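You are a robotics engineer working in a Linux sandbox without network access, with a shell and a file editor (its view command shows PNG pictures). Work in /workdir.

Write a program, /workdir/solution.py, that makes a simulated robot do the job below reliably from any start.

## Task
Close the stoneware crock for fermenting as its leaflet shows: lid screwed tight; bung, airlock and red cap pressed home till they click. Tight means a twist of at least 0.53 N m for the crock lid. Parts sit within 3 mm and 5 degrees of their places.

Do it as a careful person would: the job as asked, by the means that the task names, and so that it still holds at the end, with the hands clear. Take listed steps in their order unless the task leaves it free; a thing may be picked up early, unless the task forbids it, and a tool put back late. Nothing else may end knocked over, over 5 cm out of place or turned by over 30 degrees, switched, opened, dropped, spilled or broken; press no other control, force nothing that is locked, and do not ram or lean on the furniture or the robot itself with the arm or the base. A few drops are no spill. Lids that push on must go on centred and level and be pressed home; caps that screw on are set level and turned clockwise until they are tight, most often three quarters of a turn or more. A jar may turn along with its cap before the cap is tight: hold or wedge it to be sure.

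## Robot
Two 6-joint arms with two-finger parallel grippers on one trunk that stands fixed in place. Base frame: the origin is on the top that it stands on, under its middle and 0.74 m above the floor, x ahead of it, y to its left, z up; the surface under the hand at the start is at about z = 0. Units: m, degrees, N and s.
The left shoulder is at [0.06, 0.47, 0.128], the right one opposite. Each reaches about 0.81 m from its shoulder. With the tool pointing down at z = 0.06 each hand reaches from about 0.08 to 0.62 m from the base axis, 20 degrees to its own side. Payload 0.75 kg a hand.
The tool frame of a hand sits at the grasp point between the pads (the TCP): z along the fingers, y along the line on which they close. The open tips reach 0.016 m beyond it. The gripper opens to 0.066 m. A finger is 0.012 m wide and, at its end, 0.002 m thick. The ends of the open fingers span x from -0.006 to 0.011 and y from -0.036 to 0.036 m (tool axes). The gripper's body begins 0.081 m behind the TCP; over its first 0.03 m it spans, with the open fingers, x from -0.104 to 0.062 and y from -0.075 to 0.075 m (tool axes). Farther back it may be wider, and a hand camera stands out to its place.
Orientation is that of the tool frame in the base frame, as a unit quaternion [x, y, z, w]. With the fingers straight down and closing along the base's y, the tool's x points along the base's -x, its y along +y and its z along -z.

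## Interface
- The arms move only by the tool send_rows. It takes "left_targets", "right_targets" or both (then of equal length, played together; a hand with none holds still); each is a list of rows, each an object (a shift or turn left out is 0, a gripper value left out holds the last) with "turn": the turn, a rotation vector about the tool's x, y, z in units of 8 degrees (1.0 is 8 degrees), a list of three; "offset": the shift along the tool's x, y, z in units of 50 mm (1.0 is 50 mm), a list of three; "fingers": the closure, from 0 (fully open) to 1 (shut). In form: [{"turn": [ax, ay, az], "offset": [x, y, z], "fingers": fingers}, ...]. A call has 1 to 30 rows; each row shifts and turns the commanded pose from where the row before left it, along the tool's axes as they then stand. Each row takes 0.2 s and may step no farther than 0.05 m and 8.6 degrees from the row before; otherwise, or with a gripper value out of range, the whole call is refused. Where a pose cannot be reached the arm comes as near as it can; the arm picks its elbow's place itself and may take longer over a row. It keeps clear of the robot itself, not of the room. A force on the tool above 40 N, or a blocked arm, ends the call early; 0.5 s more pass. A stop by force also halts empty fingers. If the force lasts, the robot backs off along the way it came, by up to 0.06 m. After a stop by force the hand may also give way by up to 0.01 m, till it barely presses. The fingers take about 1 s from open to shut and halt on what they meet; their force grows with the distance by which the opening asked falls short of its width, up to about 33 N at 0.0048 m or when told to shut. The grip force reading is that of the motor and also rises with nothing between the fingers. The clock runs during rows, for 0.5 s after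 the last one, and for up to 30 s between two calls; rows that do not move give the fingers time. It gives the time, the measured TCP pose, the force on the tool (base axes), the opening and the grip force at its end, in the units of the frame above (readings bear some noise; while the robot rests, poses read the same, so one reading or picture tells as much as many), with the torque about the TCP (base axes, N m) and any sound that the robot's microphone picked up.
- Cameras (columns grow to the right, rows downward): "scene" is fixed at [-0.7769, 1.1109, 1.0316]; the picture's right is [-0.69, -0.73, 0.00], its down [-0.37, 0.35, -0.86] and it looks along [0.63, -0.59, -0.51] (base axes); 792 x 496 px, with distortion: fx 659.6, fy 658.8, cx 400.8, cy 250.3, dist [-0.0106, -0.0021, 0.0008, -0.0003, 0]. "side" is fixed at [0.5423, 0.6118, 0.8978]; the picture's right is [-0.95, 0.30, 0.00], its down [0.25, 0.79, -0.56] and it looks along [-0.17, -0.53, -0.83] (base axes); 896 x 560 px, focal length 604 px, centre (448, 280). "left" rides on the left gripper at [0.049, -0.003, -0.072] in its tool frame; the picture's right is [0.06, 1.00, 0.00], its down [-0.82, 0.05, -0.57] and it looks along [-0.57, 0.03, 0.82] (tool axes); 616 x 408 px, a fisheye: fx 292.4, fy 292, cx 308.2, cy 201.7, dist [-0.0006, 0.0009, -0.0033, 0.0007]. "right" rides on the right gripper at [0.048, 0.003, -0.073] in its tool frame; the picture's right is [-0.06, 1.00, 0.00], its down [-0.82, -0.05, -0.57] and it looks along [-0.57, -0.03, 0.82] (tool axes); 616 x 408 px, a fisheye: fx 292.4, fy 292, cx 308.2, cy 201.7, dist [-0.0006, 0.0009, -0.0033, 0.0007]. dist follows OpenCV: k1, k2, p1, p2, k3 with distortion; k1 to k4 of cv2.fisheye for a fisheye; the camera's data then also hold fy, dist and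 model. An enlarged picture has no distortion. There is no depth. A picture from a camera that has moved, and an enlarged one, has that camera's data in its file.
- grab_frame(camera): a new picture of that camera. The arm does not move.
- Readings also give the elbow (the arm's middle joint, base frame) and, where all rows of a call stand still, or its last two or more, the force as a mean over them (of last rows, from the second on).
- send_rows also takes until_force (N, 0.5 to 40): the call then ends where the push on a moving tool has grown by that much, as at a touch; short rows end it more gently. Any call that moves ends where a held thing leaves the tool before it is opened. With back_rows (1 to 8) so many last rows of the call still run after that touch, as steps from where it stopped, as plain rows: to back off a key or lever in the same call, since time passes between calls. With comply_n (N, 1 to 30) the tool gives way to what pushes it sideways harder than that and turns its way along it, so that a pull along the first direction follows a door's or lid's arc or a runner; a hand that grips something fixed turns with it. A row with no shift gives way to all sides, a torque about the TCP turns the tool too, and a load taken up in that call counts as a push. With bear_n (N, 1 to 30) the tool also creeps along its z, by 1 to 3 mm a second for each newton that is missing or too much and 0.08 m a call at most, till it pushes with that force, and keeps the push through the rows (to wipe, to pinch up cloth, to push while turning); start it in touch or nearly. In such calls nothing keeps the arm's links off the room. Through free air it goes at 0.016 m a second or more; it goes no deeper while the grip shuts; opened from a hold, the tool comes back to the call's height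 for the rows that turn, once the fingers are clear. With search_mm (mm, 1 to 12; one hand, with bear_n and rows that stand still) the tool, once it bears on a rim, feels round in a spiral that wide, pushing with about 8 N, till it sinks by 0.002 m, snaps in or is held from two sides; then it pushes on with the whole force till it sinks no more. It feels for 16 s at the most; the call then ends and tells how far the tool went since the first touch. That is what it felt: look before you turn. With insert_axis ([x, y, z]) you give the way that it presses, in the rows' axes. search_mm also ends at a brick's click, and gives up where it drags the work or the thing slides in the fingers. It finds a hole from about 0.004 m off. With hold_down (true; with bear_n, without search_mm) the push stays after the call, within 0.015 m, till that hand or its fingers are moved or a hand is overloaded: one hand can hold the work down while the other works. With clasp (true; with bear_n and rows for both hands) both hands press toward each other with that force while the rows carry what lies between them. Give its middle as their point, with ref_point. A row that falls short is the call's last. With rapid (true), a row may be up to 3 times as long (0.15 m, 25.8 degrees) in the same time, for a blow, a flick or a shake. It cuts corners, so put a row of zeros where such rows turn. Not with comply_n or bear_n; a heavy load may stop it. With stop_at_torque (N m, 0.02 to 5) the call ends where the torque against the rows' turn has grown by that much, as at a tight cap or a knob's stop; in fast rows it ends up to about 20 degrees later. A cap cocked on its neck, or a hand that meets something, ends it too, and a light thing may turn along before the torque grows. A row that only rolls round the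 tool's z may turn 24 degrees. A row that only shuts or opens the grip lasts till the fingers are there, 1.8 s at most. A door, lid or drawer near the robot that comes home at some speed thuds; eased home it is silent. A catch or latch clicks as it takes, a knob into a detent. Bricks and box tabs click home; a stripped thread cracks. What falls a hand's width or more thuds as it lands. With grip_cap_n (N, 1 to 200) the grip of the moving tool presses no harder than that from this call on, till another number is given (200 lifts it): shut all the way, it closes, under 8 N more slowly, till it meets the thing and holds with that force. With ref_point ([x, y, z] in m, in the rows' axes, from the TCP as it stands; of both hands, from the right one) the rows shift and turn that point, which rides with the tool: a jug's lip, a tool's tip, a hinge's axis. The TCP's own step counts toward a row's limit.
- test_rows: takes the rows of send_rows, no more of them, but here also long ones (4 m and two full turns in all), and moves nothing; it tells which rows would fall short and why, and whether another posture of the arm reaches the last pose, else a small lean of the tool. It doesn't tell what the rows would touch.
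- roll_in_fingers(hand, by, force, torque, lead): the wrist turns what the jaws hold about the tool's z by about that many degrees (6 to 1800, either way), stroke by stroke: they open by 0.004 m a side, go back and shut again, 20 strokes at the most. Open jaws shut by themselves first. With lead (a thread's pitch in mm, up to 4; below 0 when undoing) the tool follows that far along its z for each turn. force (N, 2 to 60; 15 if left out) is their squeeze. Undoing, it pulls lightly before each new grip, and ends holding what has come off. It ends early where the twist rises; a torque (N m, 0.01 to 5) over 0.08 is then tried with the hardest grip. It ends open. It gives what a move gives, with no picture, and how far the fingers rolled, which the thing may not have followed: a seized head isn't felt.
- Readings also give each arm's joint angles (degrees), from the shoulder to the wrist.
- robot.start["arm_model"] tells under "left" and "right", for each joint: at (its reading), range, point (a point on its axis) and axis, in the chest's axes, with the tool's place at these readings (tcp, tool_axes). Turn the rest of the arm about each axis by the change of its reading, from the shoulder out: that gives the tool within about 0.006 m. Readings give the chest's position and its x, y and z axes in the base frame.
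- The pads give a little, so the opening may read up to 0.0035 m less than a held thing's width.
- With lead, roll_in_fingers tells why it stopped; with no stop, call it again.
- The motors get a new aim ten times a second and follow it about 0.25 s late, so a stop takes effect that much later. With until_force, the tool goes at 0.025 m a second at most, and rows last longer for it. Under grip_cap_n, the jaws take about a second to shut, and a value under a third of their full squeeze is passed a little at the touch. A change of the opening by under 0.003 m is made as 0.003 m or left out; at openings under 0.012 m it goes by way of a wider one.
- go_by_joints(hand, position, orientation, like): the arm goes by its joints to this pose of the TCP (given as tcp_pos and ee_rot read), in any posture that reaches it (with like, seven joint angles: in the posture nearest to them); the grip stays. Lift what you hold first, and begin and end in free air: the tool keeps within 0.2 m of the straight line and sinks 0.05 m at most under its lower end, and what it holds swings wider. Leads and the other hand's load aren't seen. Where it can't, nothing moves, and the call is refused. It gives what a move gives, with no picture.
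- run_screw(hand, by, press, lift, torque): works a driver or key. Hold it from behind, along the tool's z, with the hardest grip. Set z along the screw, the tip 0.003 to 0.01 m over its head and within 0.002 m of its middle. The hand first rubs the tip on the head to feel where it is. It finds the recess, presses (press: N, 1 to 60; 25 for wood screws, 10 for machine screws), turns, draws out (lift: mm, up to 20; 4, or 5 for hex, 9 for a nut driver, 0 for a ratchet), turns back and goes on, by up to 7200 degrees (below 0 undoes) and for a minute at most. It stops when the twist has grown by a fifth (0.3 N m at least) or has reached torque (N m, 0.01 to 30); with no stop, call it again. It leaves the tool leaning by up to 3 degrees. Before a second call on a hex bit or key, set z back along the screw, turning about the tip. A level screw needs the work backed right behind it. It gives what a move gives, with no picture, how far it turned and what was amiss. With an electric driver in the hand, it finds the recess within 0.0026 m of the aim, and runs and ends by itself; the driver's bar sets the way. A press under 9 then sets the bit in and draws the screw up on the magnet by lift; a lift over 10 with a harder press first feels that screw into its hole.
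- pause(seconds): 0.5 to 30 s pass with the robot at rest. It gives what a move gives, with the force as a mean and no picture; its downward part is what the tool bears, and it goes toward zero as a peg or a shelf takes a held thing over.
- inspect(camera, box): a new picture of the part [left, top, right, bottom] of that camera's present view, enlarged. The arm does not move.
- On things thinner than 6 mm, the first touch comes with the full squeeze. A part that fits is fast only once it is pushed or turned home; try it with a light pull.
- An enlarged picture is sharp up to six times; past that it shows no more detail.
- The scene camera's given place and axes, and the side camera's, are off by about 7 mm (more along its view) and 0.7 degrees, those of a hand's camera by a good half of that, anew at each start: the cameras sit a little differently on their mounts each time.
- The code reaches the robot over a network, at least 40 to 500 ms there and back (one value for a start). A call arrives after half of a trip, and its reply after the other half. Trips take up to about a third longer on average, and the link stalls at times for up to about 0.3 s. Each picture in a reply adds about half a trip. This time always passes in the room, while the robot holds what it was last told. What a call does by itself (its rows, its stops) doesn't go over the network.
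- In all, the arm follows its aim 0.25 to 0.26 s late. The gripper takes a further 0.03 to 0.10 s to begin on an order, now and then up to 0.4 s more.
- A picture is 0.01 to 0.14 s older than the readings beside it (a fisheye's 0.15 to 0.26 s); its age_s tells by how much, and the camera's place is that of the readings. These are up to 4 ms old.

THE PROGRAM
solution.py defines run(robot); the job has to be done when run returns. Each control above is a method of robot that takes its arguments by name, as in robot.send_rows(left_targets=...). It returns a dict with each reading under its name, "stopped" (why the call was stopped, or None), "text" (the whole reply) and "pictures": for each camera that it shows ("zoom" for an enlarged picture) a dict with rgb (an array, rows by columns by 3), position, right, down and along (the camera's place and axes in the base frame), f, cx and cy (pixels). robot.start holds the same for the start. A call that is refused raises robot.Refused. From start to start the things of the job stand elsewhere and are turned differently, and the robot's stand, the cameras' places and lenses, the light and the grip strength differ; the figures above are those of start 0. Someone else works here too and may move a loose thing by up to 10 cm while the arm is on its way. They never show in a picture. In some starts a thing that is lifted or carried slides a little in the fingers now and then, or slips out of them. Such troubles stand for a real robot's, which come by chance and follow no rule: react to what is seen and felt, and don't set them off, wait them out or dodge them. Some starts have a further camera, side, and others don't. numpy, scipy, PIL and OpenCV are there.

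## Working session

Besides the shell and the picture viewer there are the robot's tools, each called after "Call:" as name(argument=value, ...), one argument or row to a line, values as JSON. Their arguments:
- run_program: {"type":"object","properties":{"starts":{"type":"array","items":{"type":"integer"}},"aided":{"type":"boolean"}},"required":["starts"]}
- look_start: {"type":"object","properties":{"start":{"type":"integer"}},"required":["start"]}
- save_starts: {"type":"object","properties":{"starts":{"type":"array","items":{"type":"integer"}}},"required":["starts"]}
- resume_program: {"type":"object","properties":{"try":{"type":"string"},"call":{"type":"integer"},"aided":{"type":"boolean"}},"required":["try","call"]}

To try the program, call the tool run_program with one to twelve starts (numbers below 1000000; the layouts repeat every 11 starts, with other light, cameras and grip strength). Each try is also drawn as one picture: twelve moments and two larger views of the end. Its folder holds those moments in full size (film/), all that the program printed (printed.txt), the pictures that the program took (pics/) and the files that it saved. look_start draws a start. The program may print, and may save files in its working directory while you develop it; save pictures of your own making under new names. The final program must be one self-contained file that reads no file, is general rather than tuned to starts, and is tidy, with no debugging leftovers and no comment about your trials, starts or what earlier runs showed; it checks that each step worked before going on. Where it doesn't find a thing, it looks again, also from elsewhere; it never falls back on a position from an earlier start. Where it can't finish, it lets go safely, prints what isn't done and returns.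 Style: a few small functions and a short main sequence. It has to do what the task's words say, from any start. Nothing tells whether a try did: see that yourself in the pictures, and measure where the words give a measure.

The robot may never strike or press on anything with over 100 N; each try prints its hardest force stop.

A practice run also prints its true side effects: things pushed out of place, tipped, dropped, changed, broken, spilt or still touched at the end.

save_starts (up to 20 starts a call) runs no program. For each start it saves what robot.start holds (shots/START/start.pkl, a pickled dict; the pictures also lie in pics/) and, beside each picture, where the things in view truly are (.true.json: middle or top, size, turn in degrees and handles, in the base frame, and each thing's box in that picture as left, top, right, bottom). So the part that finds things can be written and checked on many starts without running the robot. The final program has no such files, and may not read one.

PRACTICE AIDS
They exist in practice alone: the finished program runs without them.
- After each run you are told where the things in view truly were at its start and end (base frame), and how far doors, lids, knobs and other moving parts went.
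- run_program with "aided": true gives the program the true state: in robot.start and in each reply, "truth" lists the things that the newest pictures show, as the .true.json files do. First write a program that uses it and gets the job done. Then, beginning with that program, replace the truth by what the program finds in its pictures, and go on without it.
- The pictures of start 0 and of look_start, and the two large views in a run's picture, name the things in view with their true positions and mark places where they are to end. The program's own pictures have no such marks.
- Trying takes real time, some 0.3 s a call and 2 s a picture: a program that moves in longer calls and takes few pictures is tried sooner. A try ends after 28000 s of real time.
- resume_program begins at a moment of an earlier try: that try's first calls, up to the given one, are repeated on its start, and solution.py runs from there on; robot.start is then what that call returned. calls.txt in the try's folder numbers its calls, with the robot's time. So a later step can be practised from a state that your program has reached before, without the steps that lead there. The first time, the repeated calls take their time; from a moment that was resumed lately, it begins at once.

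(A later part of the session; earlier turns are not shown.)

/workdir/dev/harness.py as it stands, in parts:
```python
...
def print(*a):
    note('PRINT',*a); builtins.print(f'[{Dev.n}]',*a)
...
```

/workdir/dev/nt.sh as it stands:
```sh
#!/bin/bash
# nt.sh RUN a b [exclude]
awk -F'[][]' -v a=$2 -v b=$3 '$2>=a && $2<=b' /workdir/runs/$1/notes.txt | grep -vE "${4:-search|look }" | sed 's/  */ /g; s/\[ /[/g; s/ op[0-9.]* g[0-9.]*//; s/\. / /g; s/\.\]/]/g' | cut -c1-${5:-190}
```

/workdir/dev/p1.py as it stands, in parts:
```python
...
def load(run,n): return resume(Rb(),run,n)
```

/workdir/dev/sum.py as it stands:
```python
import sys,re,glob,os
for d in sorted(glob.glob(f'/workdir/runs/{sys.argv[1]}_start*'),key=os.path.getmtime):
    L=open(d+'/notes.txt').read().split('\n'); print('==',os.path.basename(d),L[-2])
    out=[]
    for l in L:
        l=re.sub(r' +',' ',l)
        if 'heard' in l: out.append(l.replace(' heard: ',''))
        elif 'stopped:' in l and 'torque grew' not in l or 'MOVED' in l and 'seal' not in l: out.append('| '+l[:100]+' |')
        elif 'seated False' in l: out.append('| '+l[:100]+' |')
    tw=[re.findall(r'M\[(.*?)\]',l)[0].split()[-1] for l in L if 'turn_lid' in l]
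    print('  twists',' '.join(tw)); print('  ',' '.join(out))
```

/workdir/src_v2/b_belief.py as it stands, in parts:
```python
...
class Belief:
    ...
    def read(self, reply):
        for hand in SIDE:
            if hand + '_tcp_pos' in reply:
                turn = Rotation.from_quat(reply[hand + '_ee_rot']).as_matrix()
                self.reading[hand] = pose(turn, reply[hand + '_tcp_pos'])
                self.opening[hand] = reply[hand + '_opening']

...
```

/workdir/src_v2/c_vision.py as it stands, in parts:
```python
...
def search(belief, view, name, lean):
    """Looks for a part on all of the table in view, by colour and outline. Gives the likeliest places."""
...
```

Call:
run_program(
  starts=[64,65,66,67,68,69,70,71,72,73,74,58],
  aided=true,
)

```text
start 64: the program ran to its end; ended at 992 s after 512 calls; force stops 0; side effects: none; picture: runs/042_start64/film.png
truly, at the start (base frame, m): stoneware crock middle [0.232, 0.015, 0.081], turned -129.0 degrees; glass weight middle [0.436, -0.053, 0.017], turned -178.0 degrees; rubber seal middle [0.311, 0.266, 0.015], turned -108.0 degrees; airlock float middle [0.097, 0.231, 0.015], turned 149.0 degrees; crock lid middle [0.419, -0.212, 0.022], turned 167.0 degrees; rubber bung middle [0.312, -0.322, 0.013], turned -120.0 degrees; airlock middle [0.238, -0.319, 0.017], turned 7.0 degrees; airlock cap middle [0.402, -0.362, 0.006], turned -1.0 degrees; airlock holder middle [0.25, -0.18, 0.013], turned -90.0 degrees; seal rest middle [0.311, 0.266, 0.006], turned -108.0 degrees; fermenting crock leaflet middle [0.582, 0.296, 0.133], turned -91.0 degrees; light switch rocker middle [0.684, 0.15, 0.453], turned to 7.0 degrees (shut -7.0, open 7.0)
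truly, at the end (base frame, m): stoneware crock middle [0.231, 0.014, 0.081], turned -128.0 degrees; glass weight middle [0.23, 0.014, 0.139], turned -156.0 degrees; rubber seal middle [0.231, 0.015, 0.161], turned -130.0 degrees; airlock float middle [0.231, 0.014, 0.228], turned 107.0 degrees; crock lid middle [0.231, 0.014, 0.17], turned 177.0 degrees; rubber bung middle [0.231, 0.014, 0.191], turned -50.0 degrees; airlock middle [0.231, 0.014, 0.222], turned -90.0 degrees; airlock cap middle [0.231, 0.014, 0.256], turned -6.0 degrees; seal rest middle [0.308, 0.268, 0.006], turned -107.0 degrees; airlock holder middle [0.25, -0.18, 0.013], turned -90.0 degrees; lemon quarter middle [0.171, -0.625, 0.019], turned -38.0 degrees; lemon quarter middle [0.074, -0.62, 0.019], turned -55.0 degrees; lemon board middle [0.12, -0.655, 0.005], turned -90.0 degrees; fermenting crock leaflet middle [0.582, 0.296, 0.133], turned -91.0 degrees; lemon quarter middle [0.163, -0.7, 0.019], turned -63.0 degrees
truly, parts that move: light switch rocker turns from -7 (shut) to 7 (open) degrees: 7 at the start, 7 to 7 on the way, 7 at the end
[147] Trouble: the seal does not sit right.
[512] The crock is closed.

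start 65: the program ran to its end; ended at 906 s after 503 calls; force stops 0; side effects: none; picture: runs/042_start65/film.png
truly, at the start (base frame, m): stoneware crock middle [0.184, -0.008, 0.081], turned -86.0 degrees; glass weight middle [0.398, -0.048, 0.017], turned -52.0 degrees; rubber seal middle [0.392, 0.105, 0.015], turned -73.0 degrees; airlock float middle [0.179, 0.212, 0.015], turned 168.0 degrees; crock lid middle [0.49, -0.223, 0.022], turned 12.0 degrees; rubber bung middle [0.328, -0.141, 0.013], turned -147.0 degrees; airlock middle [0.343, -0.244, 0.017], turned 180.0 degrees; airlock cap middle [0.197, -0.357, 0.006], turned -18.0 degrees; airlock holder middle [0.25, -0.18, 0.013], turned -90.0 degrees; fermenting crock leaflet middle [0.585, 0.264, 0.133], turned -89.0 degrees; seal rest middle [0.392, 0.105, 0.006], turned -73.0 degrees
truly, at the end (base frame, m): stoneware crock middle [0.185, -0.008, 0.081], turned -86.0 degrees; glass weight middle [0.184, -0.008, 0.139], turned -31.0 degrees; rubber seal middle [0.185, -0.007, 0.161], turned -109.0 degrees; airlock float middle [0.186, -0.008, 0.228], turned 125.0 degrees; crock lid middle [0.185, -0.008, 0.17], turned 44.0 degrees; rubber bung middle [0.185, -0.008, 0.191], turned -128.0 degrees; airlock middle [0.185, -0.008, 0.222], turned -130.0 degrees; airlock cap middle [0.185, -0.008, 0.256], turned 162.0 degrees; airlock holder middle [0.25, -0.18, 0.013], turned -90.0 degrees; lemon quarter middle [0.171, -0.625, 0.019], turned -38.0 degrees; lemon quarter middle [0.074, -0.62, 0.019], turned -55.0 degrees; lemon board middle [0.12, -0.655, 0.005], turned -90.0 degrees; seal rest middle [0.39, 0.107, 0.006], turned -73.0 degrees; lemon quarter middle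 [0.163, -0.7, 0.019], turned -63.0 degrees; fermenting crock leaflet middle [0.585, 0.264, 0.133], turned -89.0 degrees
truly, parts that move: light switch rocker turns from -7 (shut) to 7 (open) degrees: 7 at the start, 7 to 7 on the way, 7 at the end
[52] Trouble: stopped in row 6 (right hand): the held thing left the tool; the commanded pose is now the measured one.
[271] Trouble: the lid is not tight.
[503] The crock is closed.

start 66: the program ran to its end; ended at 1043 s after 508 calls; force stops 0; side effects: none; picture: runs/042_start66/film.png
truly, at the start (base frame, m): stoneware crock middle [0.383, -0.006, 0.081], turned 117.0 degrees; glass weight middle [0.312, 0.204, 0.017], turned -52.0 degrees; rubber seal middle [0.443, 0.199, 0.015], turned -86.0 degrees; airlock float middle [0.135, 0.081, 0.015], turned -169.0 degrees; crock lid middle [0.497, -0.24, 0.022], turned -92.0 degrees; rubber bung middle [0.376, -0.419, 0.013], turned -7.0 degrees; airlock middle [0.168, -0.018, 0.017], turned 145.0 degrees; airlock cap middle [0.275, -0.345, 0.006], turned 10.0 degrees; airlock holder middle [0.3, -0.23, 0.013], turned -90.0 degrees; seal rest middle [0.443, 0.199, 0.006], turned -86.0 degrees; fermenting crock leaflet middle [0.633, 0.254, 0.133], turned -88.0 degrees; light switch rocker middle [0.734, 0.1, 0.453], turned to 7.0 degrees (shut -7.0, open 7.0)
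truly, at the end (base frame, m): stoneware crock middle [0.383, -0.007, 0.081], turned 117.0 degrees; glass weight middle [0.383, -0.006, 0.139], turned -21.0 degrees; rubber seal middle [0.383, -0.007, 0.161], turned -132.0 degrees; airlock float middle [0.385, -0.008, 0.228], turned 123.0 degrees; crock lid middle [0.383, -0.007, 0.17], turned -50.0 degrees; rubber bung middle [0.383, -0.007, 0.191], turned 82.0 degrees; airlock middle [0.383, -0.007, 0.222], turned -179.0 degrees; airlock cap middle [0.383, -0.007, 0.256], turned 120.0 degrees; airlock holder middle [0.3, -0.229, 0.013], turned -90.0 degrees; seal rest middle [0.419, 0.216, 0.006], turned -59.0 degrees; lemon quarter middle [0.221, -0.675, 0.019], turned -38.0 degrees; lemon quarter middle [0.124, -0.67, 0.019], turned -55.0 degrees
truly, parts that move: light switch rocker turns from -7 (shut) to 7 (open) degrees: 7 at the start, 7 to 7 on the way, 7 at the end
[508] The crock is closed.

start 67: the program ran to its end; ended at 808 s after 444 calls; force stops 0; side effects: none; picture: runs/042_start67/film.png
truly, at the start (base frame, m): stoneware crock middle [0.272, 0.029, 0.081], turned 16.0 degrees; glass weight middle [0.244, 0.189, 0.017], turned -93.0 degrees; rubber seal middle [0.382, 0.207, 0.015], turned -103.0 degrees; airlock float middle [0.131, 0.2, 0.015], turned -128.0 degrees; crock lid middle [0.557, -0.197, 0.022], turned -55.0 degrees; rubber bung middle [0.391, -0.359, 0.013], turned 110.0 degrees; airlock middle [0.122, -0.214, 0.017], turned -32.0 degrees; airlock cap middle [0.23, -0.314, 0.006], turned -22.0 degrees; airlock holder middle [0.25, -0.18, 0.013], turned -90.0 degrees; seal rest middle [0.382, 0.207, 0.006], turned -103.0 degrees; fermenting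 crock leaflet middle [0.579, 0.286, 0.133], turned -92.0 degrees; light switch rocker middle [0.684, 0.15, 0.453], turned to 7.0 degrees (shut -7.0, open 7.0)
truly, at the end (base frame, m): stoneware crock middle [0.272, 0.029, 0.081], turned 15.0 degrees; glass weight middle [0.272, 0.029, 0.139], turned -124.0 degrees; rubber seal middle [0.273, 0.03, 0.161], turned -121.0 degrees; airlock float middle [0.271, 0.029, 0.228], turned -148.0 degrees; crock lid middle [0.272, 0.029, 0.17], turned -39.0 degrees; rubber bung middle [0.272, 0.029, 0.191], turned -149.0 degrees; airlock middle [0.272, 0.029, 0.222], turned -90.0 degrees; airlock cap middle [0.272, 0.029, 0.256], turned 78.0 degrees; airlock holder middle [0.25, -0.18, 0.013], turned -90.0 degrees; seal rest middle [0.379, 0.209, 0.006], turned -104.0 degrees; lemon quarter middle [0.171, -0.625, 0.019], turned -38.0 degrees; lemon quarter middle [0.074, -0.62, 0.019], turned -55.0 degrees; lemon board middle [0.12, -0.655, 0.005], turned -90.0 degrees; lemon quarter middle [0.163, -0.7, 0.019], turned -63.0 degrees; fermenting crock leaflet middle [0.579, 0.286, 0.133], turned -92.0 degrees
truly, parts that move: light switch rocker turns from -7 (shut) to 7 (open) degrees: 7 at the start, 7 to 7 on the way, 7 at the end
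[444] The crock is closed.

start 68: the program ran to its end; ended at 763 s after 464 calls; force stops 0; side effects: none; picture: runs/042_start68/film.png
truly, at the start (base frame, m): stoneware crock middle [0.316, 0.052, 0.081], turned -101.0 degrees; glass weight middle [0.133, -0.003, 0.017], turned -94.0 degrees; rubber seal middle [0.392, 0.226, 0.015], turned -95.0 degrees; airlock float middle [0.269, 0.236, 0.015], turned 114.0 degrees; crock lid middle [0.492, -0.2, 0.022], turned 113.0 degrees; rubber bung middle [0.203, -0.095, 0.013], turned -107.0 degrees; airlock middle [0.378, -0.389, 0.017], turned -93.0 degrees; airlock cap middle [0.19, -0.307, 0.006], turned 90.0 degrees; airlock holder middle [0.25, -0.18, 0.013], turned -90.0 degrees; seal rest middle [0.392, 0.226, 0.006], turned -95.0 degrees; fermenting crock leaflet middle [0.578, 0.346, 0.133], turned -90.0 degrees; light switch rocker middle [0.683, 0.15, 0.453], turned to 7.0 degrees (shut -7.0, open 7.0)
truly, at the end (base frame, m): stoneware crock middle [0.313, 0.052, 0.081], turned -104.0 degrees; glass weight middle [0.314, 0.053, 0.139], turned -96.0 degrees; rubber seal middle [0.314, 0.053, 0.161], turned -110.0 degrees; airlock float middle [0.312, 0.052, 0.228], turned 130.0 degrees; crock lid middle [0.313, 0.052, 0.17], turned 163.0 degrees; rubber bung middle [0.313, 0.052, 0.191], turned -90.0 degrees; airlock middle [0.313, 0.052, 0.222], turned -141.0 degrees; airlock cap middle [0.313, 0.052, 0.256], turned 8.0 degrees; airlock holder middle [0.25, -0.18, 0.013], turned -90.0 degrees; seal rest middle [0.39, 0.229, 0.006], turned -100.0 degrees; lemon quarter middle [0.171, -0.625, 0.019], turned -38.0 degrees; lemon quarter middle [0.074, -0.62, 0.019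], turned -55.0 degrees; lemon board middle [0.12, -0.655, 0.005], turned -90.0 degrees; fermenting crock leaflet middle [0.578, 0.346, 0.133], turned -90.0 degrees; lemon quarter middle [0.164, -0.7, 0.019], turned -63.0 degrees
truly, parts that move: light switch rocker turns from -7 (shut) to 7 (open) degrees: 7 at the start, 7 to 7 on the way, 7 at the end
[464] The crock is closed.

start 69: the program ran to its end; ended at 965 s after 483 calls; force stops 0; side effects: none; picture: runs/042_start69/film.png
truly, at the start (base frame, m): stoneware crock middle [0.254, 0.018, 0.081], turned -85.0 degrees; glass weight middle [0.221, 0.182, 0.017], turned 149.0 degrees; rubber seal middle [0.441, 0.191, 0.015], turned -75.0 degrees; airlock float middle [0.49, 0.36, 0.015], turned 79.0 degrees; crock lid middle [0.567, -0.033, 0.022], turned 74.0 degrees; rubber bung middle [0.442, -0.283, 0.013], turned 144.0 degrees; airlock middle [0.446, -0.174, 0.017], turned -106.0 degrees; airlock cap middle [0.343, -0.358, 0.006], turned -125.0 degrees; seal rest middle [0.441, 0.191, 0.006], turned -75.0 degrees; airlock holder middle [0.3, -0.18, 0.013], turned -90.0 degrees; fermenting crock leaflet middle [0.634, 0.293, 0.133], turned -90.0 degrees; light switch rocker middle [0.734, 0.15, 0.453], turned to 7.0 degrees (shut -7.0, open 7.0)
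truly, at the end (base frame, m): stoneware crock middle [0.253, 0.018, 0.081], turned -86.0 degrees; glass weight middle [0.252, 0.018, 0.139], turned 107.0 degrees; rubber seal middle [0.253, 0.019, 0.161], turned -114.0 degrees; airlock float middle [0.252, 0.019, 0.228], turned 49.0 degrees; crock lid middle [0.253, 0.018, 0.17], turned 81.0 degrees; rubber bung middle [0.253, 0.018, 0.191], turned 157.0 degrees; airlock middle [0.253, 0.018, 0.222], turned -40.0 degrees; airlock cap middle [0.253, 0.018, 0.256], turned -24.0 degrees; airlock holder middle [0.3, -0.18, 0.013], turned -90.0 degrees; lemon quarter middle [0.221, -0.625, 0.019], turned -38.0 degrees; lemon quarter middle [0.124, -0.62, 0.019], turned -55.0 degrees; lemon board middle [0.17, -0.655, 0.005], turned -90.0 degrees; seal rest middle [0.44, 0.192, 0.006], turned -74.0 degrees; lemon quarter middle [0.213, -0.7, 0.019], turned -63.0 degrees; lemon quarter middle [0.116, -0.7, 0.019], turned -30.0 degrees
truly, parts that move: light switch rocker turns from -7 (shut) to 7 (open) degrees: 7 at the start, 7 to 7 on the way, 7 at the end
[163] Trouble: the lid is not where it was.
[483] The crock is closed.

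start 70: the program ran to its end; ended at 788 s after 467 calls; force stops 0; side effects: none; picture: runs/042_start70/film.png
truly, at the start (base frame, m): stoneware crock middle [0.252, -0.05, 0.081], turned -180.0 degrees; glass weight middle [0.233, 0.141, 0.017], turned -95.0 degrees; rubber seal middle [0.396, 0.204, 0.015], turned -80.0 degrees; airlock float middle [0.14, 0.241, 0.015], turned 164.0 degrees; crock lid middle [0.437, -0.11, 0.022], turned -88.0 degrees; rubber bung middle [0.424, 0.08, 0.013], turned 82.0 degrees; airlock middle [0.236, -0.183, 0.017], turned 99.0 degrees; airlock cap middle [0.371, -0.387, 0.006], turned -104.0 degrees; airlock holder middle [0.3, -0.23, 0.013], turned -90.0 degrees; seal rest middle [0.396, 0.204, 0.006], turned -80.0 degrees; fermenting crock leaflet middle [0.629, 0.24, 0.133], turned -90.0 degrees
truly, at the end (base frame, m): stoneware crock middle [0.252, -0.05, 0.081], turned -180.0 degrees; glass weight middle [0.252, -0.05, 0.139], turned -153.0 degrees; rubber seal middle [0.254, -0.05, 0.161], turned -90.0 degrees; airlock float middle [0.252, -0.05, 0.228], turned -128.0 degrees; crock lid middle [0.252, -0.05, 0.17], turned -63.0 degrees; rubber bung middle [0.252, -0.05, 0.191], turned 49.0 degrees; airlock middle [0.252, -0.05, 0.222], turned -29.0 degrees; airlock cap middle [0.252, -0.05, 0.256], turned -94.0 degrees; airlock holder middle [0.3, -0.23, 0.013], turned -90.0 degrees; seal rest middle [0.393, 0.207, 0.006], turned -80.0 degrees; lemon quarter middle [0.221, -0.675, 0.019], turned -38.0 degrees; lemon quarter middle [0.124, -0.67, 0.019], turned -55.0 degrees
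truly, parts that move: light switch rocker turns from -7 (shut) to 7 (open) degrees: 7 at the start, 7 to 7 on the way, 7 at the end
[52] Trouble: stopped in row 6 (left hand): the held thing left the tool; the commanded pose is now the measured one.
[467] The crock is closed.

start 71: the program ran to its end; ended at 940 s after 565 calls; force stops 0; side effects: none; picture: runs/042_start71/film.png
truly, at the start (base frame, m): stoneware crock middle [0.414, 0.009, 0.081], turned -106.0 degrees; glass weight middle [0.245, 0.245, 0.017], turned -83.0 degrees; rubber seal middle [0.43, 0.213, 0.015], turned -82.0 degrees; airlock float middle [0.251, 0.126, 0.015], turned 88.0 degrees; crock lid middle [0.443, -0.179, 0.022], turned 78.0 degrees; rubber bung middle [0.219, -0.034, 0.013], turned 118.0 degrees; airlock middle [0.23, -0.389, 0.017], turned -36.0 degrees; airlock cap middle [0.55, -0.31, 0.006], turned 176.0 degrees; airlock holder middle [0.3, -0.23, 0.013], turned -90.0 degrees; seal rest middle [0.43, 0.213, 0.006], turned -82.0 degrees; fermenting crock leaflet middle [0.634, 0.279, 0.133], turned -89.0 degrees
truly, at the end (base frame, m): stoneware crock middle [0.412, 0.009, 0.081], turned -108.0 degrees; glass weight middle [0.412, 0.009, 0.139], turned -35.0 degrees; rubber seal middle [0.413, 0.009, 0.161], turned -56.0 degrees; airlock float middle [0.413, 0.008, 0.228], turned 98.0 degrees; crock lid middle [0.412, 0.009, 0.17], turned 106.0 degrees; rubber bung middle [0.412, 0.009, 0.191], turned 100.0 degrees; airlock middle [0.412, 0.009, 0.222], turned -151.0 degrees; airlock cap middle [0.412, 0.009, 0.256], turned 162.0 degrees; airlock holder middle [0.3, -0.23, 0.013], turned -90.0 degrees; seal rest middle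 [0.428, 0.215, 0.006], turned -82.0 degrees; lemon quarter middle [0.221, -0.675, 0.019], turned -38.0 degrees; lemon quarter middle [0.124, -0.67, 0.019], turned -55.0 degrees
truly, parts that move: light switch rocker turns from -7 (shut) to 7 (open) degrees: 7 at the start, 7 to 7 on the way, 7 at the end
[565] The crock is closed.

start 72: the program ran to its end; ended at 869 s after 546 calls; force stops 0; side effects: none; picture: runs/042_start72/film.png
truly, at the start (base frame, m): stoneware crock middle [0.451, -0.081, 0.081], turned -120.0 degrees; glass weight middle [0.277, 0.1, 0.017], turned -175.0 degrees; rubber seal middle [0.342, 0.248, 0.015], turned -104.0 degrees; airlock float middle [0.154, -0.016, 0.015], turned -147.0 degrees; crock lid middle [0.507, -0.308, 0.022], turned -9.0 degrees; rubber bung middle [0.254, -0.035, 0.013], turned -173.0 degrees; airlock middle [0.273, -0.088, 0.017], turned 142.0 degrees; airlock cap middle [0.361, -0.297, 0.006], turned 63.0 degrees; airlock holder middle [0.25, -0.18, 0.013], turned -90.0 degrees; seal rest middle [0.342, 0.248, 0.006], turned -104.0 degrees; fermenting crock leaflet middle [0.571, 0.275, 0.133], turned -90.0 degrees; light switch rocker middle [0.684, 0.15, 0.453], turned to 7.0 degrees (shut -7.0, open 7.0)
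truly, at the end (base frame, m): stoneware crock middle [0.452, -0.084, 0.081], turned -123.0 degrees; glass weight middle [0.452, -0.085, 0.139], turned 153.0 degrees; rubber seal middle [0.453, -0.084, 0.161], turned -42.0 degrees; airlock float middle [0.451, -0.083, 0.228], turned 133.0 degrees; crock lid middle [0.452, -0.084, 0.17], turned -16.0 degrees; rubber bung middle [0.452, -0.084, 0.191], turned 133.0 degrees; airlock middle [0.452, -0.084, 0.222], turned -84.0 degrees; airlock cap middle [0.452, -0.084, 0.256], turned 124.0 degrees; airlock holder middle [0.249, -0.183, 0.013], turned -90.0 degrees; seal rest middle [0.343, 0.252, 0.006], turned -108.0 degrees; lemon quarter middle [0.171, -0.625, 0.019], turned -38.0 degrees; lemon quarter middle [0.074, -0.62, 0.019], turned -55.0 degrees; lemon board middle [0.12, -0.655, 0.005], turned -90.0 degrees; fermenting crock leaflet middle [0.571, 0.275, 0.133], turned -90.0 degrees; lemon quarter middle [0.163, -0.7, 0.019], turned -63.0 degrees
truly, parts that move: light switch rocker turns from -7 (shut) to 7 (open) degrees: 7 at the start, 7 to 7 on the way, 7 at the end
[546] The crock is closed.

start 73: the program ran to its end; ended at 853 s after 481 calls; force stops 0; side effects: none; picture: runs/042_start73/film.png
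truly, at the start (base frame, m): stoneware crock middle [0.37, 0.022, 0.081], turned -89.0 degrees; glass weight middle [0.186, 0.078, 0.017], turned -121.0 degrees; rubber seal middle [0.392, 0.195, 0.015], turned -81.0 degrees; airlock float middle [0.251, 0.18, 0.015], turned 38.0 degrees; crock lid middle [0.501, -0.158, 0.022], turned -130.0 degrees; rubber bung middle [0.169, -0.048, 0.013], turned -60.0 degrees; airlock middle [0.166, -0.149, 0.017], turned 79.0 degrees; airlock cap middle [0.378, -0.326, 0.006], turned -150.0 degrees; airlock holder middle [0.256, -0.147, 0.013], turned -95.0 degrees; seal rest middle [0.392, 0.195, 0.006], turned -81.0 degrees; fermenting crock leaflet middle [0.587, 0.287, 0.133], turned -90.0 degrees; light switch rocker middle [0.684, 0.15, 0.453], turned to 7.0 degrees (shut -7.0, open 7.0)
truly, at the end (base frame, m): stoneware crock middle [0.37, 0.022, 0.081], turned -90.0 degrees; glass weight middle [0.371, 0.021, 0.139], turned -105.0 degrees; rubber seal middle [0.372, 0.022, 0.161], turned -92.0 degrees; airlock float middle [0.37, 0.023, 0.228], turned 30.0 degrees; crock lid middle [0.37, 0.022, 0.17], turned -151.0 degrees; rubber bung middle [0.37, 0.022, 0.191], turned -60.0 degrees; airlock middle [0.37, 0.022, 0.222], turned 49.0 degrees; airlock cap middle [0.37, 0.022, 0.256], turned -53.0 degrees; airlock holder middle [0.256, -0.147, 0.013], turned -95.0 degrees; seal rest middle [0.389, 0.197, 0.006], turned -81.0 degrees; lemon quarter middle [0.171, -0.625, 0.019], turned -38.0 degrees; lemon quarter middle [0.074, -0.62, 0.019], turned -55.0 degrees; lemon board middle [0.12, -0.655, 0.005], turned -90.0 degrees; lemon quarter middle [0.163, -0.7, 0.019], turned -63.0 degrees; fermenting crock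 leaflet middle [0.587, 0.287, 0.133], turned -90.0 degrees
truly, parts that move: light switch rocker turns from -7 (shut) to 7 (open) degrees: 7 at the start, 7 to 7 on the way, 7 at the end
[481] The crock is closed.

start 74: the program ran to its end; ended at 779 s after 464 calls; force stops 0; side effects: none; picture: runs/042_start74/film.png
truly, at the start (base frame, m): stoneware crock middle [0.312, 0.045, 0.081], turned -92.0 degrees; glass weight middle [0.249, 0.194, 0.017], turned -98.0 degrees; rubber seal middle [0.388, 0.24, 0.015], turned -104.0 degrees; airlock float middle [0.158, 0.14, 0.015], turned 23.0 degrees; crock lid middle [0.378, -0.191, 0.022], turned -152.0 degrees; rubber bung middle [0.176, -0.17, 0.013], turned -153.0 degrees; airlock middle [0.17, -0.086, 0.017], turned -18.0 degrees; airlock cap middle [0.193, -0.333, 0.006], turned -103.0 degrees; airlock holder middle [0.25, -0.18, 0.013], turned -90.0 degrees; seal rest middle [0.388, 0.24, 0.006], turned -104.0 degrees; fermenting crock leaflet middle [0.582, 0.296, 0.133], turned -91.0 degrees; light switch rocker middle [0.684, 0.15, 0.453], turned to 7.0 degrees (shut -7.0, open 7.0)
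truly, at the end (base frame, m): stoneware crock middle [0.311, 0.045, 0.081], turned -92.0 degrees; glass weight middle [0.311, 0.045, 0.139], turned -141.0 degrees; rubber seal middle [0.313, 0.046, 0.161], turned -114.0 degrees; airlock float middle [0.311, 0.046, 0.228], turned 58.0 degrees; crock lid middle [0.311, 0.045, 0.17], turned 163.0 degrees; rubber bung middle [0.312, 0.045, 0.191], turned -133.0 degrees; airlock middle [0.312, 0.045, 0.222], turned -142.0 degrees; airlock cap middle [0.312, 0.045, 0.256], turned 176.0 degrees; airlock holder middle [0.25, -0.18, 0.013], turned -90.0 degrees; seal rest middle [0.386, 0.241, 0.006], turned -102.0 degrees; lemon quarter middle [0.171, -0.625, 0.019], turned -38.0 degrees; lemon quarter middle [0.074, -0.62, 0.019], turned -55.0 degrees; lemon board middle [0.12, -0.655, 0.005], turned -90.0 degrees; lemon quarter middle [0.163, -0.7, 0.019], turned -63.0 degrees; fermenting crock leaflet middle [0.582, 0.296, 0.133], turned -91.0 degrees
truly, parts that move: light switch rocker turns from -7 (shut) to 7 (open) degrees: 7 at the start, 7 to 7 on the way, 7 at the end
[143] Trouble: the lid is not where it was.
[464] The crock is closed.

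start 58: the program ran to its end; ended at 787 s after 465 calls; force stops 0; side effects: none; picture: runs/042_start58/film.png
truly, at the start (base frame, m): stoneware crock middle [0.254, 0.018, 0.081], turned -85.0 degrees; glass weight middle [0.221, 0.182, 0.017], turned 149.0 degrees; rubber seal middle [0.441, 0.191, 0.015], turned -75.0 degrees; airlock float middle [0.49, 0.361, 0.015], turned 79.0 degrees; crock lid middle [0.567, -0.032, 0.022], turned 74.0 degrees; rubber bung middle [0.442, -0.283, 0.013], turned 144.0 degrees; airlock middle [0.446, -0.174, 0.017], turned -106.0 degrees; airlock cap middle [0.344, -0.358, 0.006], turned -125.0 degrees; airlock holder middle [0.3, -0.18, 0.013], turned -90.0 degrees; seal rest middle [0.441, 0.191, 0.006], turned -75.0 degrees; fermenting crock leaflet middle [0.634, 0.293, 0.133], turned -90.0 degrees; light switch rocker middle [0.733, 0.15, 0.453], turned to 7.0 degrees (shut -7.0, open 7.0)
truly, at the end (base frame, m): stoneware crock middle [0.254, 0.018, 0.081], turned -85.0 degrees; glass weight middle [0.254, 0.018, 0.139], turned 108.0 degrees; rubber seal middle [0.255, 0.019, 0.161], turned -114.0 degrees; airlock float middle [0.254, 0.018, 0.228], turned 52.0 degrees; crock lid middle [0.254, 0.018, 0.17], turned 76.0 degrees; rubber bung middle [0.254, 0.018, 0.191], turned -141.0 degrees; airlock middle [0.254, 0.018, 0.222], turned -41.0 degrees; airlock cap middle [0.254, 0.018, 0.256], turned -25.0 degrees; airlock holder middle [0.3, -0.18, 0.013], turned -90.0 degrees; lemon quarter middle [0.221, -0.625, 0.019], turned -38.0 degrees; lemon quarter middle [0.124, -0.62, 0.019], turned -55.0 degrees; lemon board middle [0.17, -0.655, 0.005], turned -90.0 degrees; seal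 rest middle [0.437, 0.193, 0.006], turned -75.0 degrees; lemon quarter middle [0.214, -0.7, 0.019], turned -63.0 degrees
truly, parts that move: light switch rocker turns from -7 (shut) to 7 (open) degrees: 7 at the start, 7 to 7 on the way, 7 at the end
[322] Trouble: the airlock was not seen over the crock.
[465] The crock is closed.
```

```bash
cd /workdir; python3 dev/sum.py 042 | grep -v snap | paste - - | cut -c1-150; python3 /tmp/f.py 042 | cut -c1-140; cat > /tmp/rk.py <<'E'
import pickle,glob,numpy as np,re,sys
np.set_printoptions(precision=1,suppress=True,floatmode='fixed',sign=' ')
for d in sorted(g for p in sys.argv[1:] for g in glob.glob(f'runs/{p}_*')):
    log=pickle.load(open(d+'/log.pkl','rb')); N=open(d+'/notes.txt').read()
    R=[(i,t) for i,(c,kw,r) in enumerate(log) for t in r.get('truth',[]) if t['name']=='seal rest']
    a,b=R[0][1],R[-1][1]; m=re.search(r'\[(\d+)\] plan_grip ===== seal (.*)',N); g=int(re.search(r'\[(\d+)\] grasp seal',N)[1])
    h=m[2].split()[0]; T={}
    for c,kw,r in log[:g]: T.update({x['name']:x for x in r.get('truth',[])})
    p=np.array(log[g][2][h+'_tcp_pos'])-a['centre']; ang=(np.degrees(np.arctan2(p[1],p[0]))-a['yaw'])%360
    print(d[5:],m[2],f"grip at {ang:3.0f} moved {np.linalg.norm(np.array(a['centre'])-b['centre'])*1e3:3.0f} turned {b['yaw']-a['yaw']:3.0f}",a['size'])
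E
python3 /tmp/rk.py 034 037 042
```

```text
== 042_start68 real 1043 s, cpu 65 s	  twists 18. 16. -14. 16. 30. 60. 72. 81. 81. 94.
== 042_start70 real 1072 s, cpu 70 s	  twists 12. 15. -45. 15. 62. 95.
== 042_start67 real 1066 s, cpu 63 s	  twists 19. 20. -65. 38. 56. 67. 69. 65. 76. 75. 87.
== 042_start58 real 1116 s, cpu 65 s	  twists 13. 15. -34. 35. 83. 86.
== 042_start74 real 1120 s, cpu 68 s	  twists 21. 19. -80. 27. 74. 80. 69. 54. 53. 60. 74. 71. 67.
== 042_start73 real 1125 s, cpu 63 s	  twists 23. 23. 25. -39. 70. 77. 70. 71. 69. 67. 18. 32. 36. 39.
== 042_start65 real 1200 s, cpu 66 s	  twists 14. 18. -54. 18. 50. 67. 68. 43. 47. 45. 60. 64. 67. -34. 24. 70. 72. 75. 47. 85.
== 042_start72 real 1240 s, cpu 66 s	  twists 22. 25. 24. 23. 14. 28. -44. 47. 56. 79. 75. 78. 67. 84. 82. 39. 40.
== 042_start69 real 1224 s, cpu 69 s	  twists 18. 14. -53. 27. 44. 57. 67. 78. 69. 74. 79. 73. 59.
== 042_start71 real 1243 s, cpu 76 s	  twists 10. 18. 20. 17. 15. 19. -41. 40. 59. 84. 92.
== 042_start64 real 1266 s, cpu 77 s	  twists 15. 14. -14. 29. 45. 51. 61. 60. 70. 77. 75. 57. 38.
== 042_start66 real 1306 s, cpu 68 s	  twists 23. 21. 18. 18. 22. 58. -31. 40. 93. 107.
042_start58 l  20 bel [-0.0  0.7] btilt [-0.1 -0.1] 0 true0 [ 0.0  0.0] z35 end [ 0.0  0.0] seen [-1.1  2.2] arm [-0.2 -0.1]
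042_start64 l  15 bel [-0.3  0.3] btilt [ 0.1  0.1] 1 true0 [ 0.0  0.0] z32 end [ 0.0  0.0] seen [-1.1  0.9] arm [ 0.4 -0.0]
042_start65 l  15 bel [-0.9  1.0] btilt [ 0.3  0.1] 1 true0 [ 0.0  0.0] z36 end [ 0.2  1.0] seen [-0.4  1.7] arm [-0.2  0.3]
042_start66 r  35 bel [ 1.0 -0.8] btilt [ 0.8 -0.0] 1 true0 [ 0.8  0.6] z36 end [ 0.4 -2.2] seen [ 0.9 -2.7] arm [ 0.2 -0.4]
042_start67 l  15 bel [ 0.7  0.1] btilt [-0.1  0.0] 1 true0 [ 0.0  0.0] z36 end [-0.5 -0.9] seen [-0.2  2.4] arm [-0.6 -0.0]
042_start68 l  15 bel [-0.6  0.5] btilt [ 0.1  0.0] 1 true0 [-0.8  0.5] z35 end [-0.5 -0.8] seen [-0.4 -0.8] arm [-0.2  0.7]
042_start69 l  20 bel [-1.2  1.3] btilt [-0.3  0.3] 0 true0 [-0.9  0.4] z35 end [-1.3 -0.5] seen [-1.3  2.7] arm [-0.2 -0.0]
042_start70 l  30 bel [-0.2  0.7] btilt [-0.0  0.2] 1 true0 [ 0.0  0.0] z37 end [ 0.0  0.0] seen [ 0.7  0.9] arm [ 0.4  0.6]
042_start71 r  40 bel [-0.8 -0.0] btilt [-0.2  0.1] 1 true0 [-0.1 -1.4] z36 end [-0.1 -1.4] seen [-0.8 -1.2] arm [ 0.5  0.2]
042_start72 r  30 bel [ 1.0  0.2] btilt [ 0.4  0.0] 1 true0 [ 0.0  0.0] z37 end [-0.1  1.4] seen [ 0.5  1.0] arm [-0.2  1.0]
042_start73 r  35 bel [ 0.9  0.7] btilt [ 0.4 -0.3] 1 true0 [ 0.9  0.5] z34 end [ 0.9  0.5] seen [ 0.4  0.3] arm [-0.1 -0.2]
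042_start74 l  15 bel [-0.2  0.1] btilt [-0.2 -0.1] 2 true0 [-1.4 -0.3] z33 end [-1.4 -0.3] seen [-0.5 -0.9] arm [-0.2 -0.3]
034_start40 left tilt 15 worth 1.03  grip at 141 moved   4 turned   1 [0.062, 0.125, 0.012]
034_start41 left tilt 0 worth 1.16  grip at 160 moved   1 turned   2 [0.062, 0.125, 0.012]
034_start42 left tilt 0 worth 1.18  grip at 329 moved   4 turned   1 [0.062, 0.125, 0.012]
034_start43 left tilt 5 worth 1.15  grip at 126 moved   2 turned   0 [0.062, 0.125, 0.012]
034_start44 left tilt 20 worth 0.83  grip at 325 moved  10 turned   6 [0.062, 0.125, 0.012]
034_start45 left tilt 0 worth 1.17  grip at 165 moved   3 turned   1 [0.062, 0.125, 0.012]
034_start46 left tilt 0 worth 1.16  grip at 152 moved   5 turned  -2 [0.062, 0.125, 0.012]
034_start47 left tilt 0 worth 1.14  grip at 308 moved   1 turned   1 [0.062, 0.125, 0.012]
034_start48 left tilt 15 worth 0.99  grip at 298 moved   5 turned   4 [0.062, 0.125, 0.012]
034_start49 left tilt 20 worth 0.83  grip at 126 moved   2 turned   0 [0.062, 0.125, 0.012]
034_start50 left tilt 45 worth 0.39  grip at  92 moved   3 turned  -2 [0.062, 0.125, 0.012]
034_start51 left tilt 15 worth 1.03  grip at 142 moved   4 turned   0 [0.062, 0.125, 0.012]
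037_start52 left tilt 0 worth 1.16  grip at 161 moved   1 turned   1 [0.062, 0.125, 0.012]
037_start53 left tilt 0 worth 1.17  grip at 329 moved   4 turned   3 [0.062, 0.125, 0.012]
037_start54 left tilt 5 worth 1.15  grip at 124 moved   1 turned   0 [0.062, 0.125, 0.012]
037_start55 left tilt 20 worth 0.82  grip at 324 moved   4 turned   0 [0.062, 0.125, 0.012]
037_start56 left tilt 5 worth 1.15  grip at 166 moved   2 turned   1 [0.062, 0.125, 0.012]
037_start57 left tilt 0 worth 1.16  grip at 151 moved   3 turned  -1 [0.062, 0.125, 0.012]
037_start58 left tilt 0 worth 1.15  grip at 308 moved   4 turned   2 [0.062, 0.125, 0.012]
037_start59 left tilt 15 worth 1.00  grip at 308 moved   4 turned  -1 [0.062, 0.125, 0.012]
037_start60 left tilt 20 worth 0.81  grip at 126 moved   1 turned   0 [0.062, 0.125, 0.012]
037_start61 left tilt 45 worth 0.39  grip at  93 moved   6 turned  -6 [0.062, 0.125, 0.012]
037_start62 left tilt 15 worth 1.03  grip at 141 moved   1 turned   0 [0.062, 0.125, 0.012]
037_start63 left tilt 0 worth 1.16  grip at 163 moved   2 turned   0 [0.062, 0.125, 0.012]
042_start58 left tilt 0 worth 1.16  grip at 310 moved   4 turned   0 [0.062, 0.125, 0.012]
042_start64 left tilt 0 worth 1.17  grip at 330 moved   4 turned   1 [0.062, 0.125, 0.012]
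042_start65 left tilt 5 worth 1.15  grip at 124 moved   3 turned   0 [0.062, 0.125, 0.012]
042_start66 left tilt 20 worth 0.84  grip at 326 moved  29 turned  27 [0.062, 0.125, 0.012]
042_start67 left tilt 0 worth 1.15  grip at 308 moved   4 turned  -1 [0.062, 0.125, 0.012]
042_start68 left tilt 0 worth 1.16  grip at 149 moved   4 turned  -5 [0.062, 0.125, 0.012]
042_start69 left tilt 0 worth 1.15  grip at 309 moved   1 turned   1 [0.062, 0.125, 0.012]
042_start70 left tilt 15 worth 0.98  grip at 144 moved   4 turned   0 [0.062, 0.125, 0.012]
042_start71 left tilt 20 worth 0.79  grip at 126 moved   3 turned   0 [0.062, 0.125, 0.012]
042_start72 left tilt 45 worth 0.39  grip at  94 moved   4 turned  -4 [0.062, 0.125, 0.012]
042_start73 left tilt 15 worth 1.03  grip at 143 moved   4 turned   0 [0.062, 0.125, 0.012]
042_start74 left tilt 0 worth 1.16  grip at 161 moved   2 turned   2 [0.062, 0.125, 0.012]
```

```bash
cd /workdir; dev/nt.sh 042_start66 100 150 xxx 170; cat > /tmp/q2.py <<'E'
import pickle,sys,numpy as np
np.set_printoptions(suppress=True,precision=1,linewidth=170)
log=pickle.load(open(f'runs/{sys.argv[1]}/log.pkl','rb'))
a,b=int(sys.argv[2]),int(sys.argv[3]); h=sys.argv[4]
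for c,kw,r in log[a:b+1]:
    t={x['name']:x for x in r.get('truth',[])}
    print(r.get('n'),c[:6],np.array(r.get(h+'_tcp_pos',[0]))*1000,r.get(h+'_opening'),r.get(h+'_wrist_force'),*[f"{np.array(t[n]['centre'])*1000} t{t[n]['tilt']} y{t[n]['yaw']}" for n in sys.argv[5:] if n in t])
E
python3 /tmp/q2.py 042_start66 108 130 left 'rubber seal' 'seal rest'
```

```text
[103] search seal 0 left wide 0.84 share 0.95 at [443.5 194.6 17.5] axis [-0 -0 1] off [0.5 -4.4 2.5] axis.true 1.0
[104] search seal 0 left zoom 0.72 share 0.88 at [443.8 195.2 17.7] axis [0 -0 1] off [0.8 -3.8 2.7] axis.true 1.0
[105] plan_grip ===== seal left tilt 20 worth 0.84 
[109] look left crock:0.65 seal:0.83
[112] look left zoom seal:0.84
[120] MOVED seal [0.443, 0.199, 0.015] -> [0.434, 0.203, 0.016] tilt 1
[120] grasp seal miss[-1.4 1 -1.2 -0.4 -0.4 -0 ] F[-2.3 2.6 0.3] M[-7 -7 1]
[123] look left crock:0.62 seal:0.58
[123] take bel[53.3 209.1 65.5] tilt[-0.9 -1.1] | true seal[51 211 66] t1 y-74 F[1 -1 -3.9] M[-8 -12 -6]
[127] look left crock:0.84 airlock:0.77 bung:0.89 weight:0.85 seal:0.76
[128] look right crock:0.64 lid:0.76 seal:0.81
[132] look left zoom crock:0.84 bung:0.92 weight:0.99 seal:0.83
[133] look right zoom crock:0.62 seal:0.66
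[133] align bel[-0.3 -0.6 173.1] tilt[-0.2 0.2] | true seal[-1 -1 173] t0 y-134 F[6.9 -11.3 3.8] M[11 2 -1]
[137] lower bel[0 0.1 163.5] tilt[0.1 0.6] | true seal[0 0 164] t1 y-132 F[5.8 -10.4 3 ] M[25 11 1]
[139] let_go seal[0 0 161] t0 y-132 crock[383 -6 81] t0 y117 F[-0.5 1.6 -3.9] M[-5 4 0]
[141] look left zoom crock:0.86 lid:0.87 bung:0.96 weight:0.92 seal:0.68
[142] look right zoom crock:0.69 weight:0.84 seal:0.58
[142] seated True bel[-0.4 0.3 161.6] tilt[-0.3 -0.1] | true seal[0 0 161] t0 y-132
[147] search lid 0 right wide 0.69 share 0.82 at [493.5 -244.4 22.1] axis [-0 -0 1] off [-3.5 -4.4 0.1] axis.true 1.0
[148] search lid 0 right zoom 0.69 share 0.85 at [493.1 -244 22.2] axis [0 -0 1] off [-3.9 -4 0.2] axis.true 1.0
[149] plan_grip ===== lid right tilt 25 worth 0.83 
108 pause [417.  162.9  78.1] 0.0288 [-2.9, 3.6, 1.1] [443. 199.  15.] t0 y-86.0 [443. 199.   6.] t0 y-86.0
109 grab_f [0] None None [443. 199.  15.] t0 y-86.0 [443. 199.   6.] t0 y-86.0
110 send_r [419.5 159.3  57.1] 0.0288 [1.9, -1.0, 3.2] [443. 199.  15.] t0 y-86.0 [443. 199.   6.] t0 y-86.0
111 pause [418.9 159.1  55.8] 0.0288 [3.0, -0.5, 2.8] [443. 199.  15.] t0 y-86.0 [443. 199.   6.] t0 y-86.0
112 inspec [0] None None [443. 199.  15.] t0 y-86.0 [443. 199.   6.] t0 y-86.0
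113 send_r [418.  158.5  39.3] 0.0288 [1.0, -1.4, 2.9] [443. 199.  15.] t0 y-86.0 [443. 199.   6.] t0 y-86.0
114 send_r [417.9 160.5  29.3] 0.0288 [-1.4, 2.1, 1.6] [443. 199.  15.] t0 y-86.0 [443. 199.   6.] t0 y-86.0
115 send_r [418.9 160.3  29.4] 0.0288 [0.2, -0.9, 2.7] [443. 199.  15.] t0 y-86.0 [443. 199.   6.] t0 y-86.0
116 send_r [417.9 159.7  29.2] 0.0288 [-0.2, 1.5, 1.7] [443. 199.  15.] t0 y-86.0 [443. 199.   6.] t0 y-86.0
117 send_r [418.4 159.3  29.2] 0.0288 [-0.1, 0.3, 2.8] [443. 199.  15.] t0 y-86.0 [443. 199.   6.] t0 y-86.0
118 send_r [418.1 160.8  28.6] 0.0288 [-5.2, 4.4, -1.0] [443. 199.  15.] t0 y-86.0 [443. 199.   6.] t0 y-86.0
119 send_r [419.7 159.1  31.7] 0.0288 [-5.4, 5.7, -0.8] [443. 199.  15.] t0 y-86.0 [443. 199.   6.] t0 y-86.0
120 send_r [419.9 158.8  31.9] 0.007 [-2.3, 2.6, 0.3] [434. 203.  16.] t1 y-74.0 [419. 216.   6.] t0 y-59.0
121 send_r [419.4 161.   80.3] 0.007 [0.2, 0.7, -5.2] [434. 205.  65.] t1 y-74.0 [419. 216.   6.] t0 y-59.0
122 pause [419.8 161.1  81.6] 0.007 [1.0, -1.0, -3.9] [434. 205.  65.] t1 y-74.0 [419. 216.   6.] t0 y-59.0
123 grab_f [0] None None [434. 205.  66.] t1 y-74.0 [419. 216.   6.] t0 y-59.0
124 send_r [338.4  -9.  205.4] 0.007 [-6.5, 11.5, -5.8] [383.  -4. 187.] t3 y-133.0 [419. 216.   6.] t0 y-59.0
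125 send_r [338.4  -9.5 205.8] 0.007 [-5.4, 7.3, -3.4] [383.  -4. 187.] t3 y-133.0 [419. 216.   6.] t0 y-59.0
126 pause [338.4  -9.7 205.9] 0.007 [-4.5, 6.6, -2.5] [383.  -4. 187.] t3 y-133.0 [419. 216.   6.] t0 y-59.0
127 grab_f [0] None None [383.  -4. 187.] t3 y-133.0 [419. 216.   6.] t0 y-59.0
128 grab_f [0] None None [383.  -4. 187.] t3 y-133.0 [419. 216.   6.] t0 y-59.0
129 send_r [339.6 -11.4 183.3] 0.007 [8.4, -12.1, 3.7] [386.  -6. 168.] t1 y-133.0 [419. 216.   6.] t0 y-59.0
130 send_r [336.7 -11.9 188.9] 0.007 [8.4, -12.2, 2.2] [383.  -7. 173.] t0 y-134.0 [419. 216.   6.] t0 y-59.0
```

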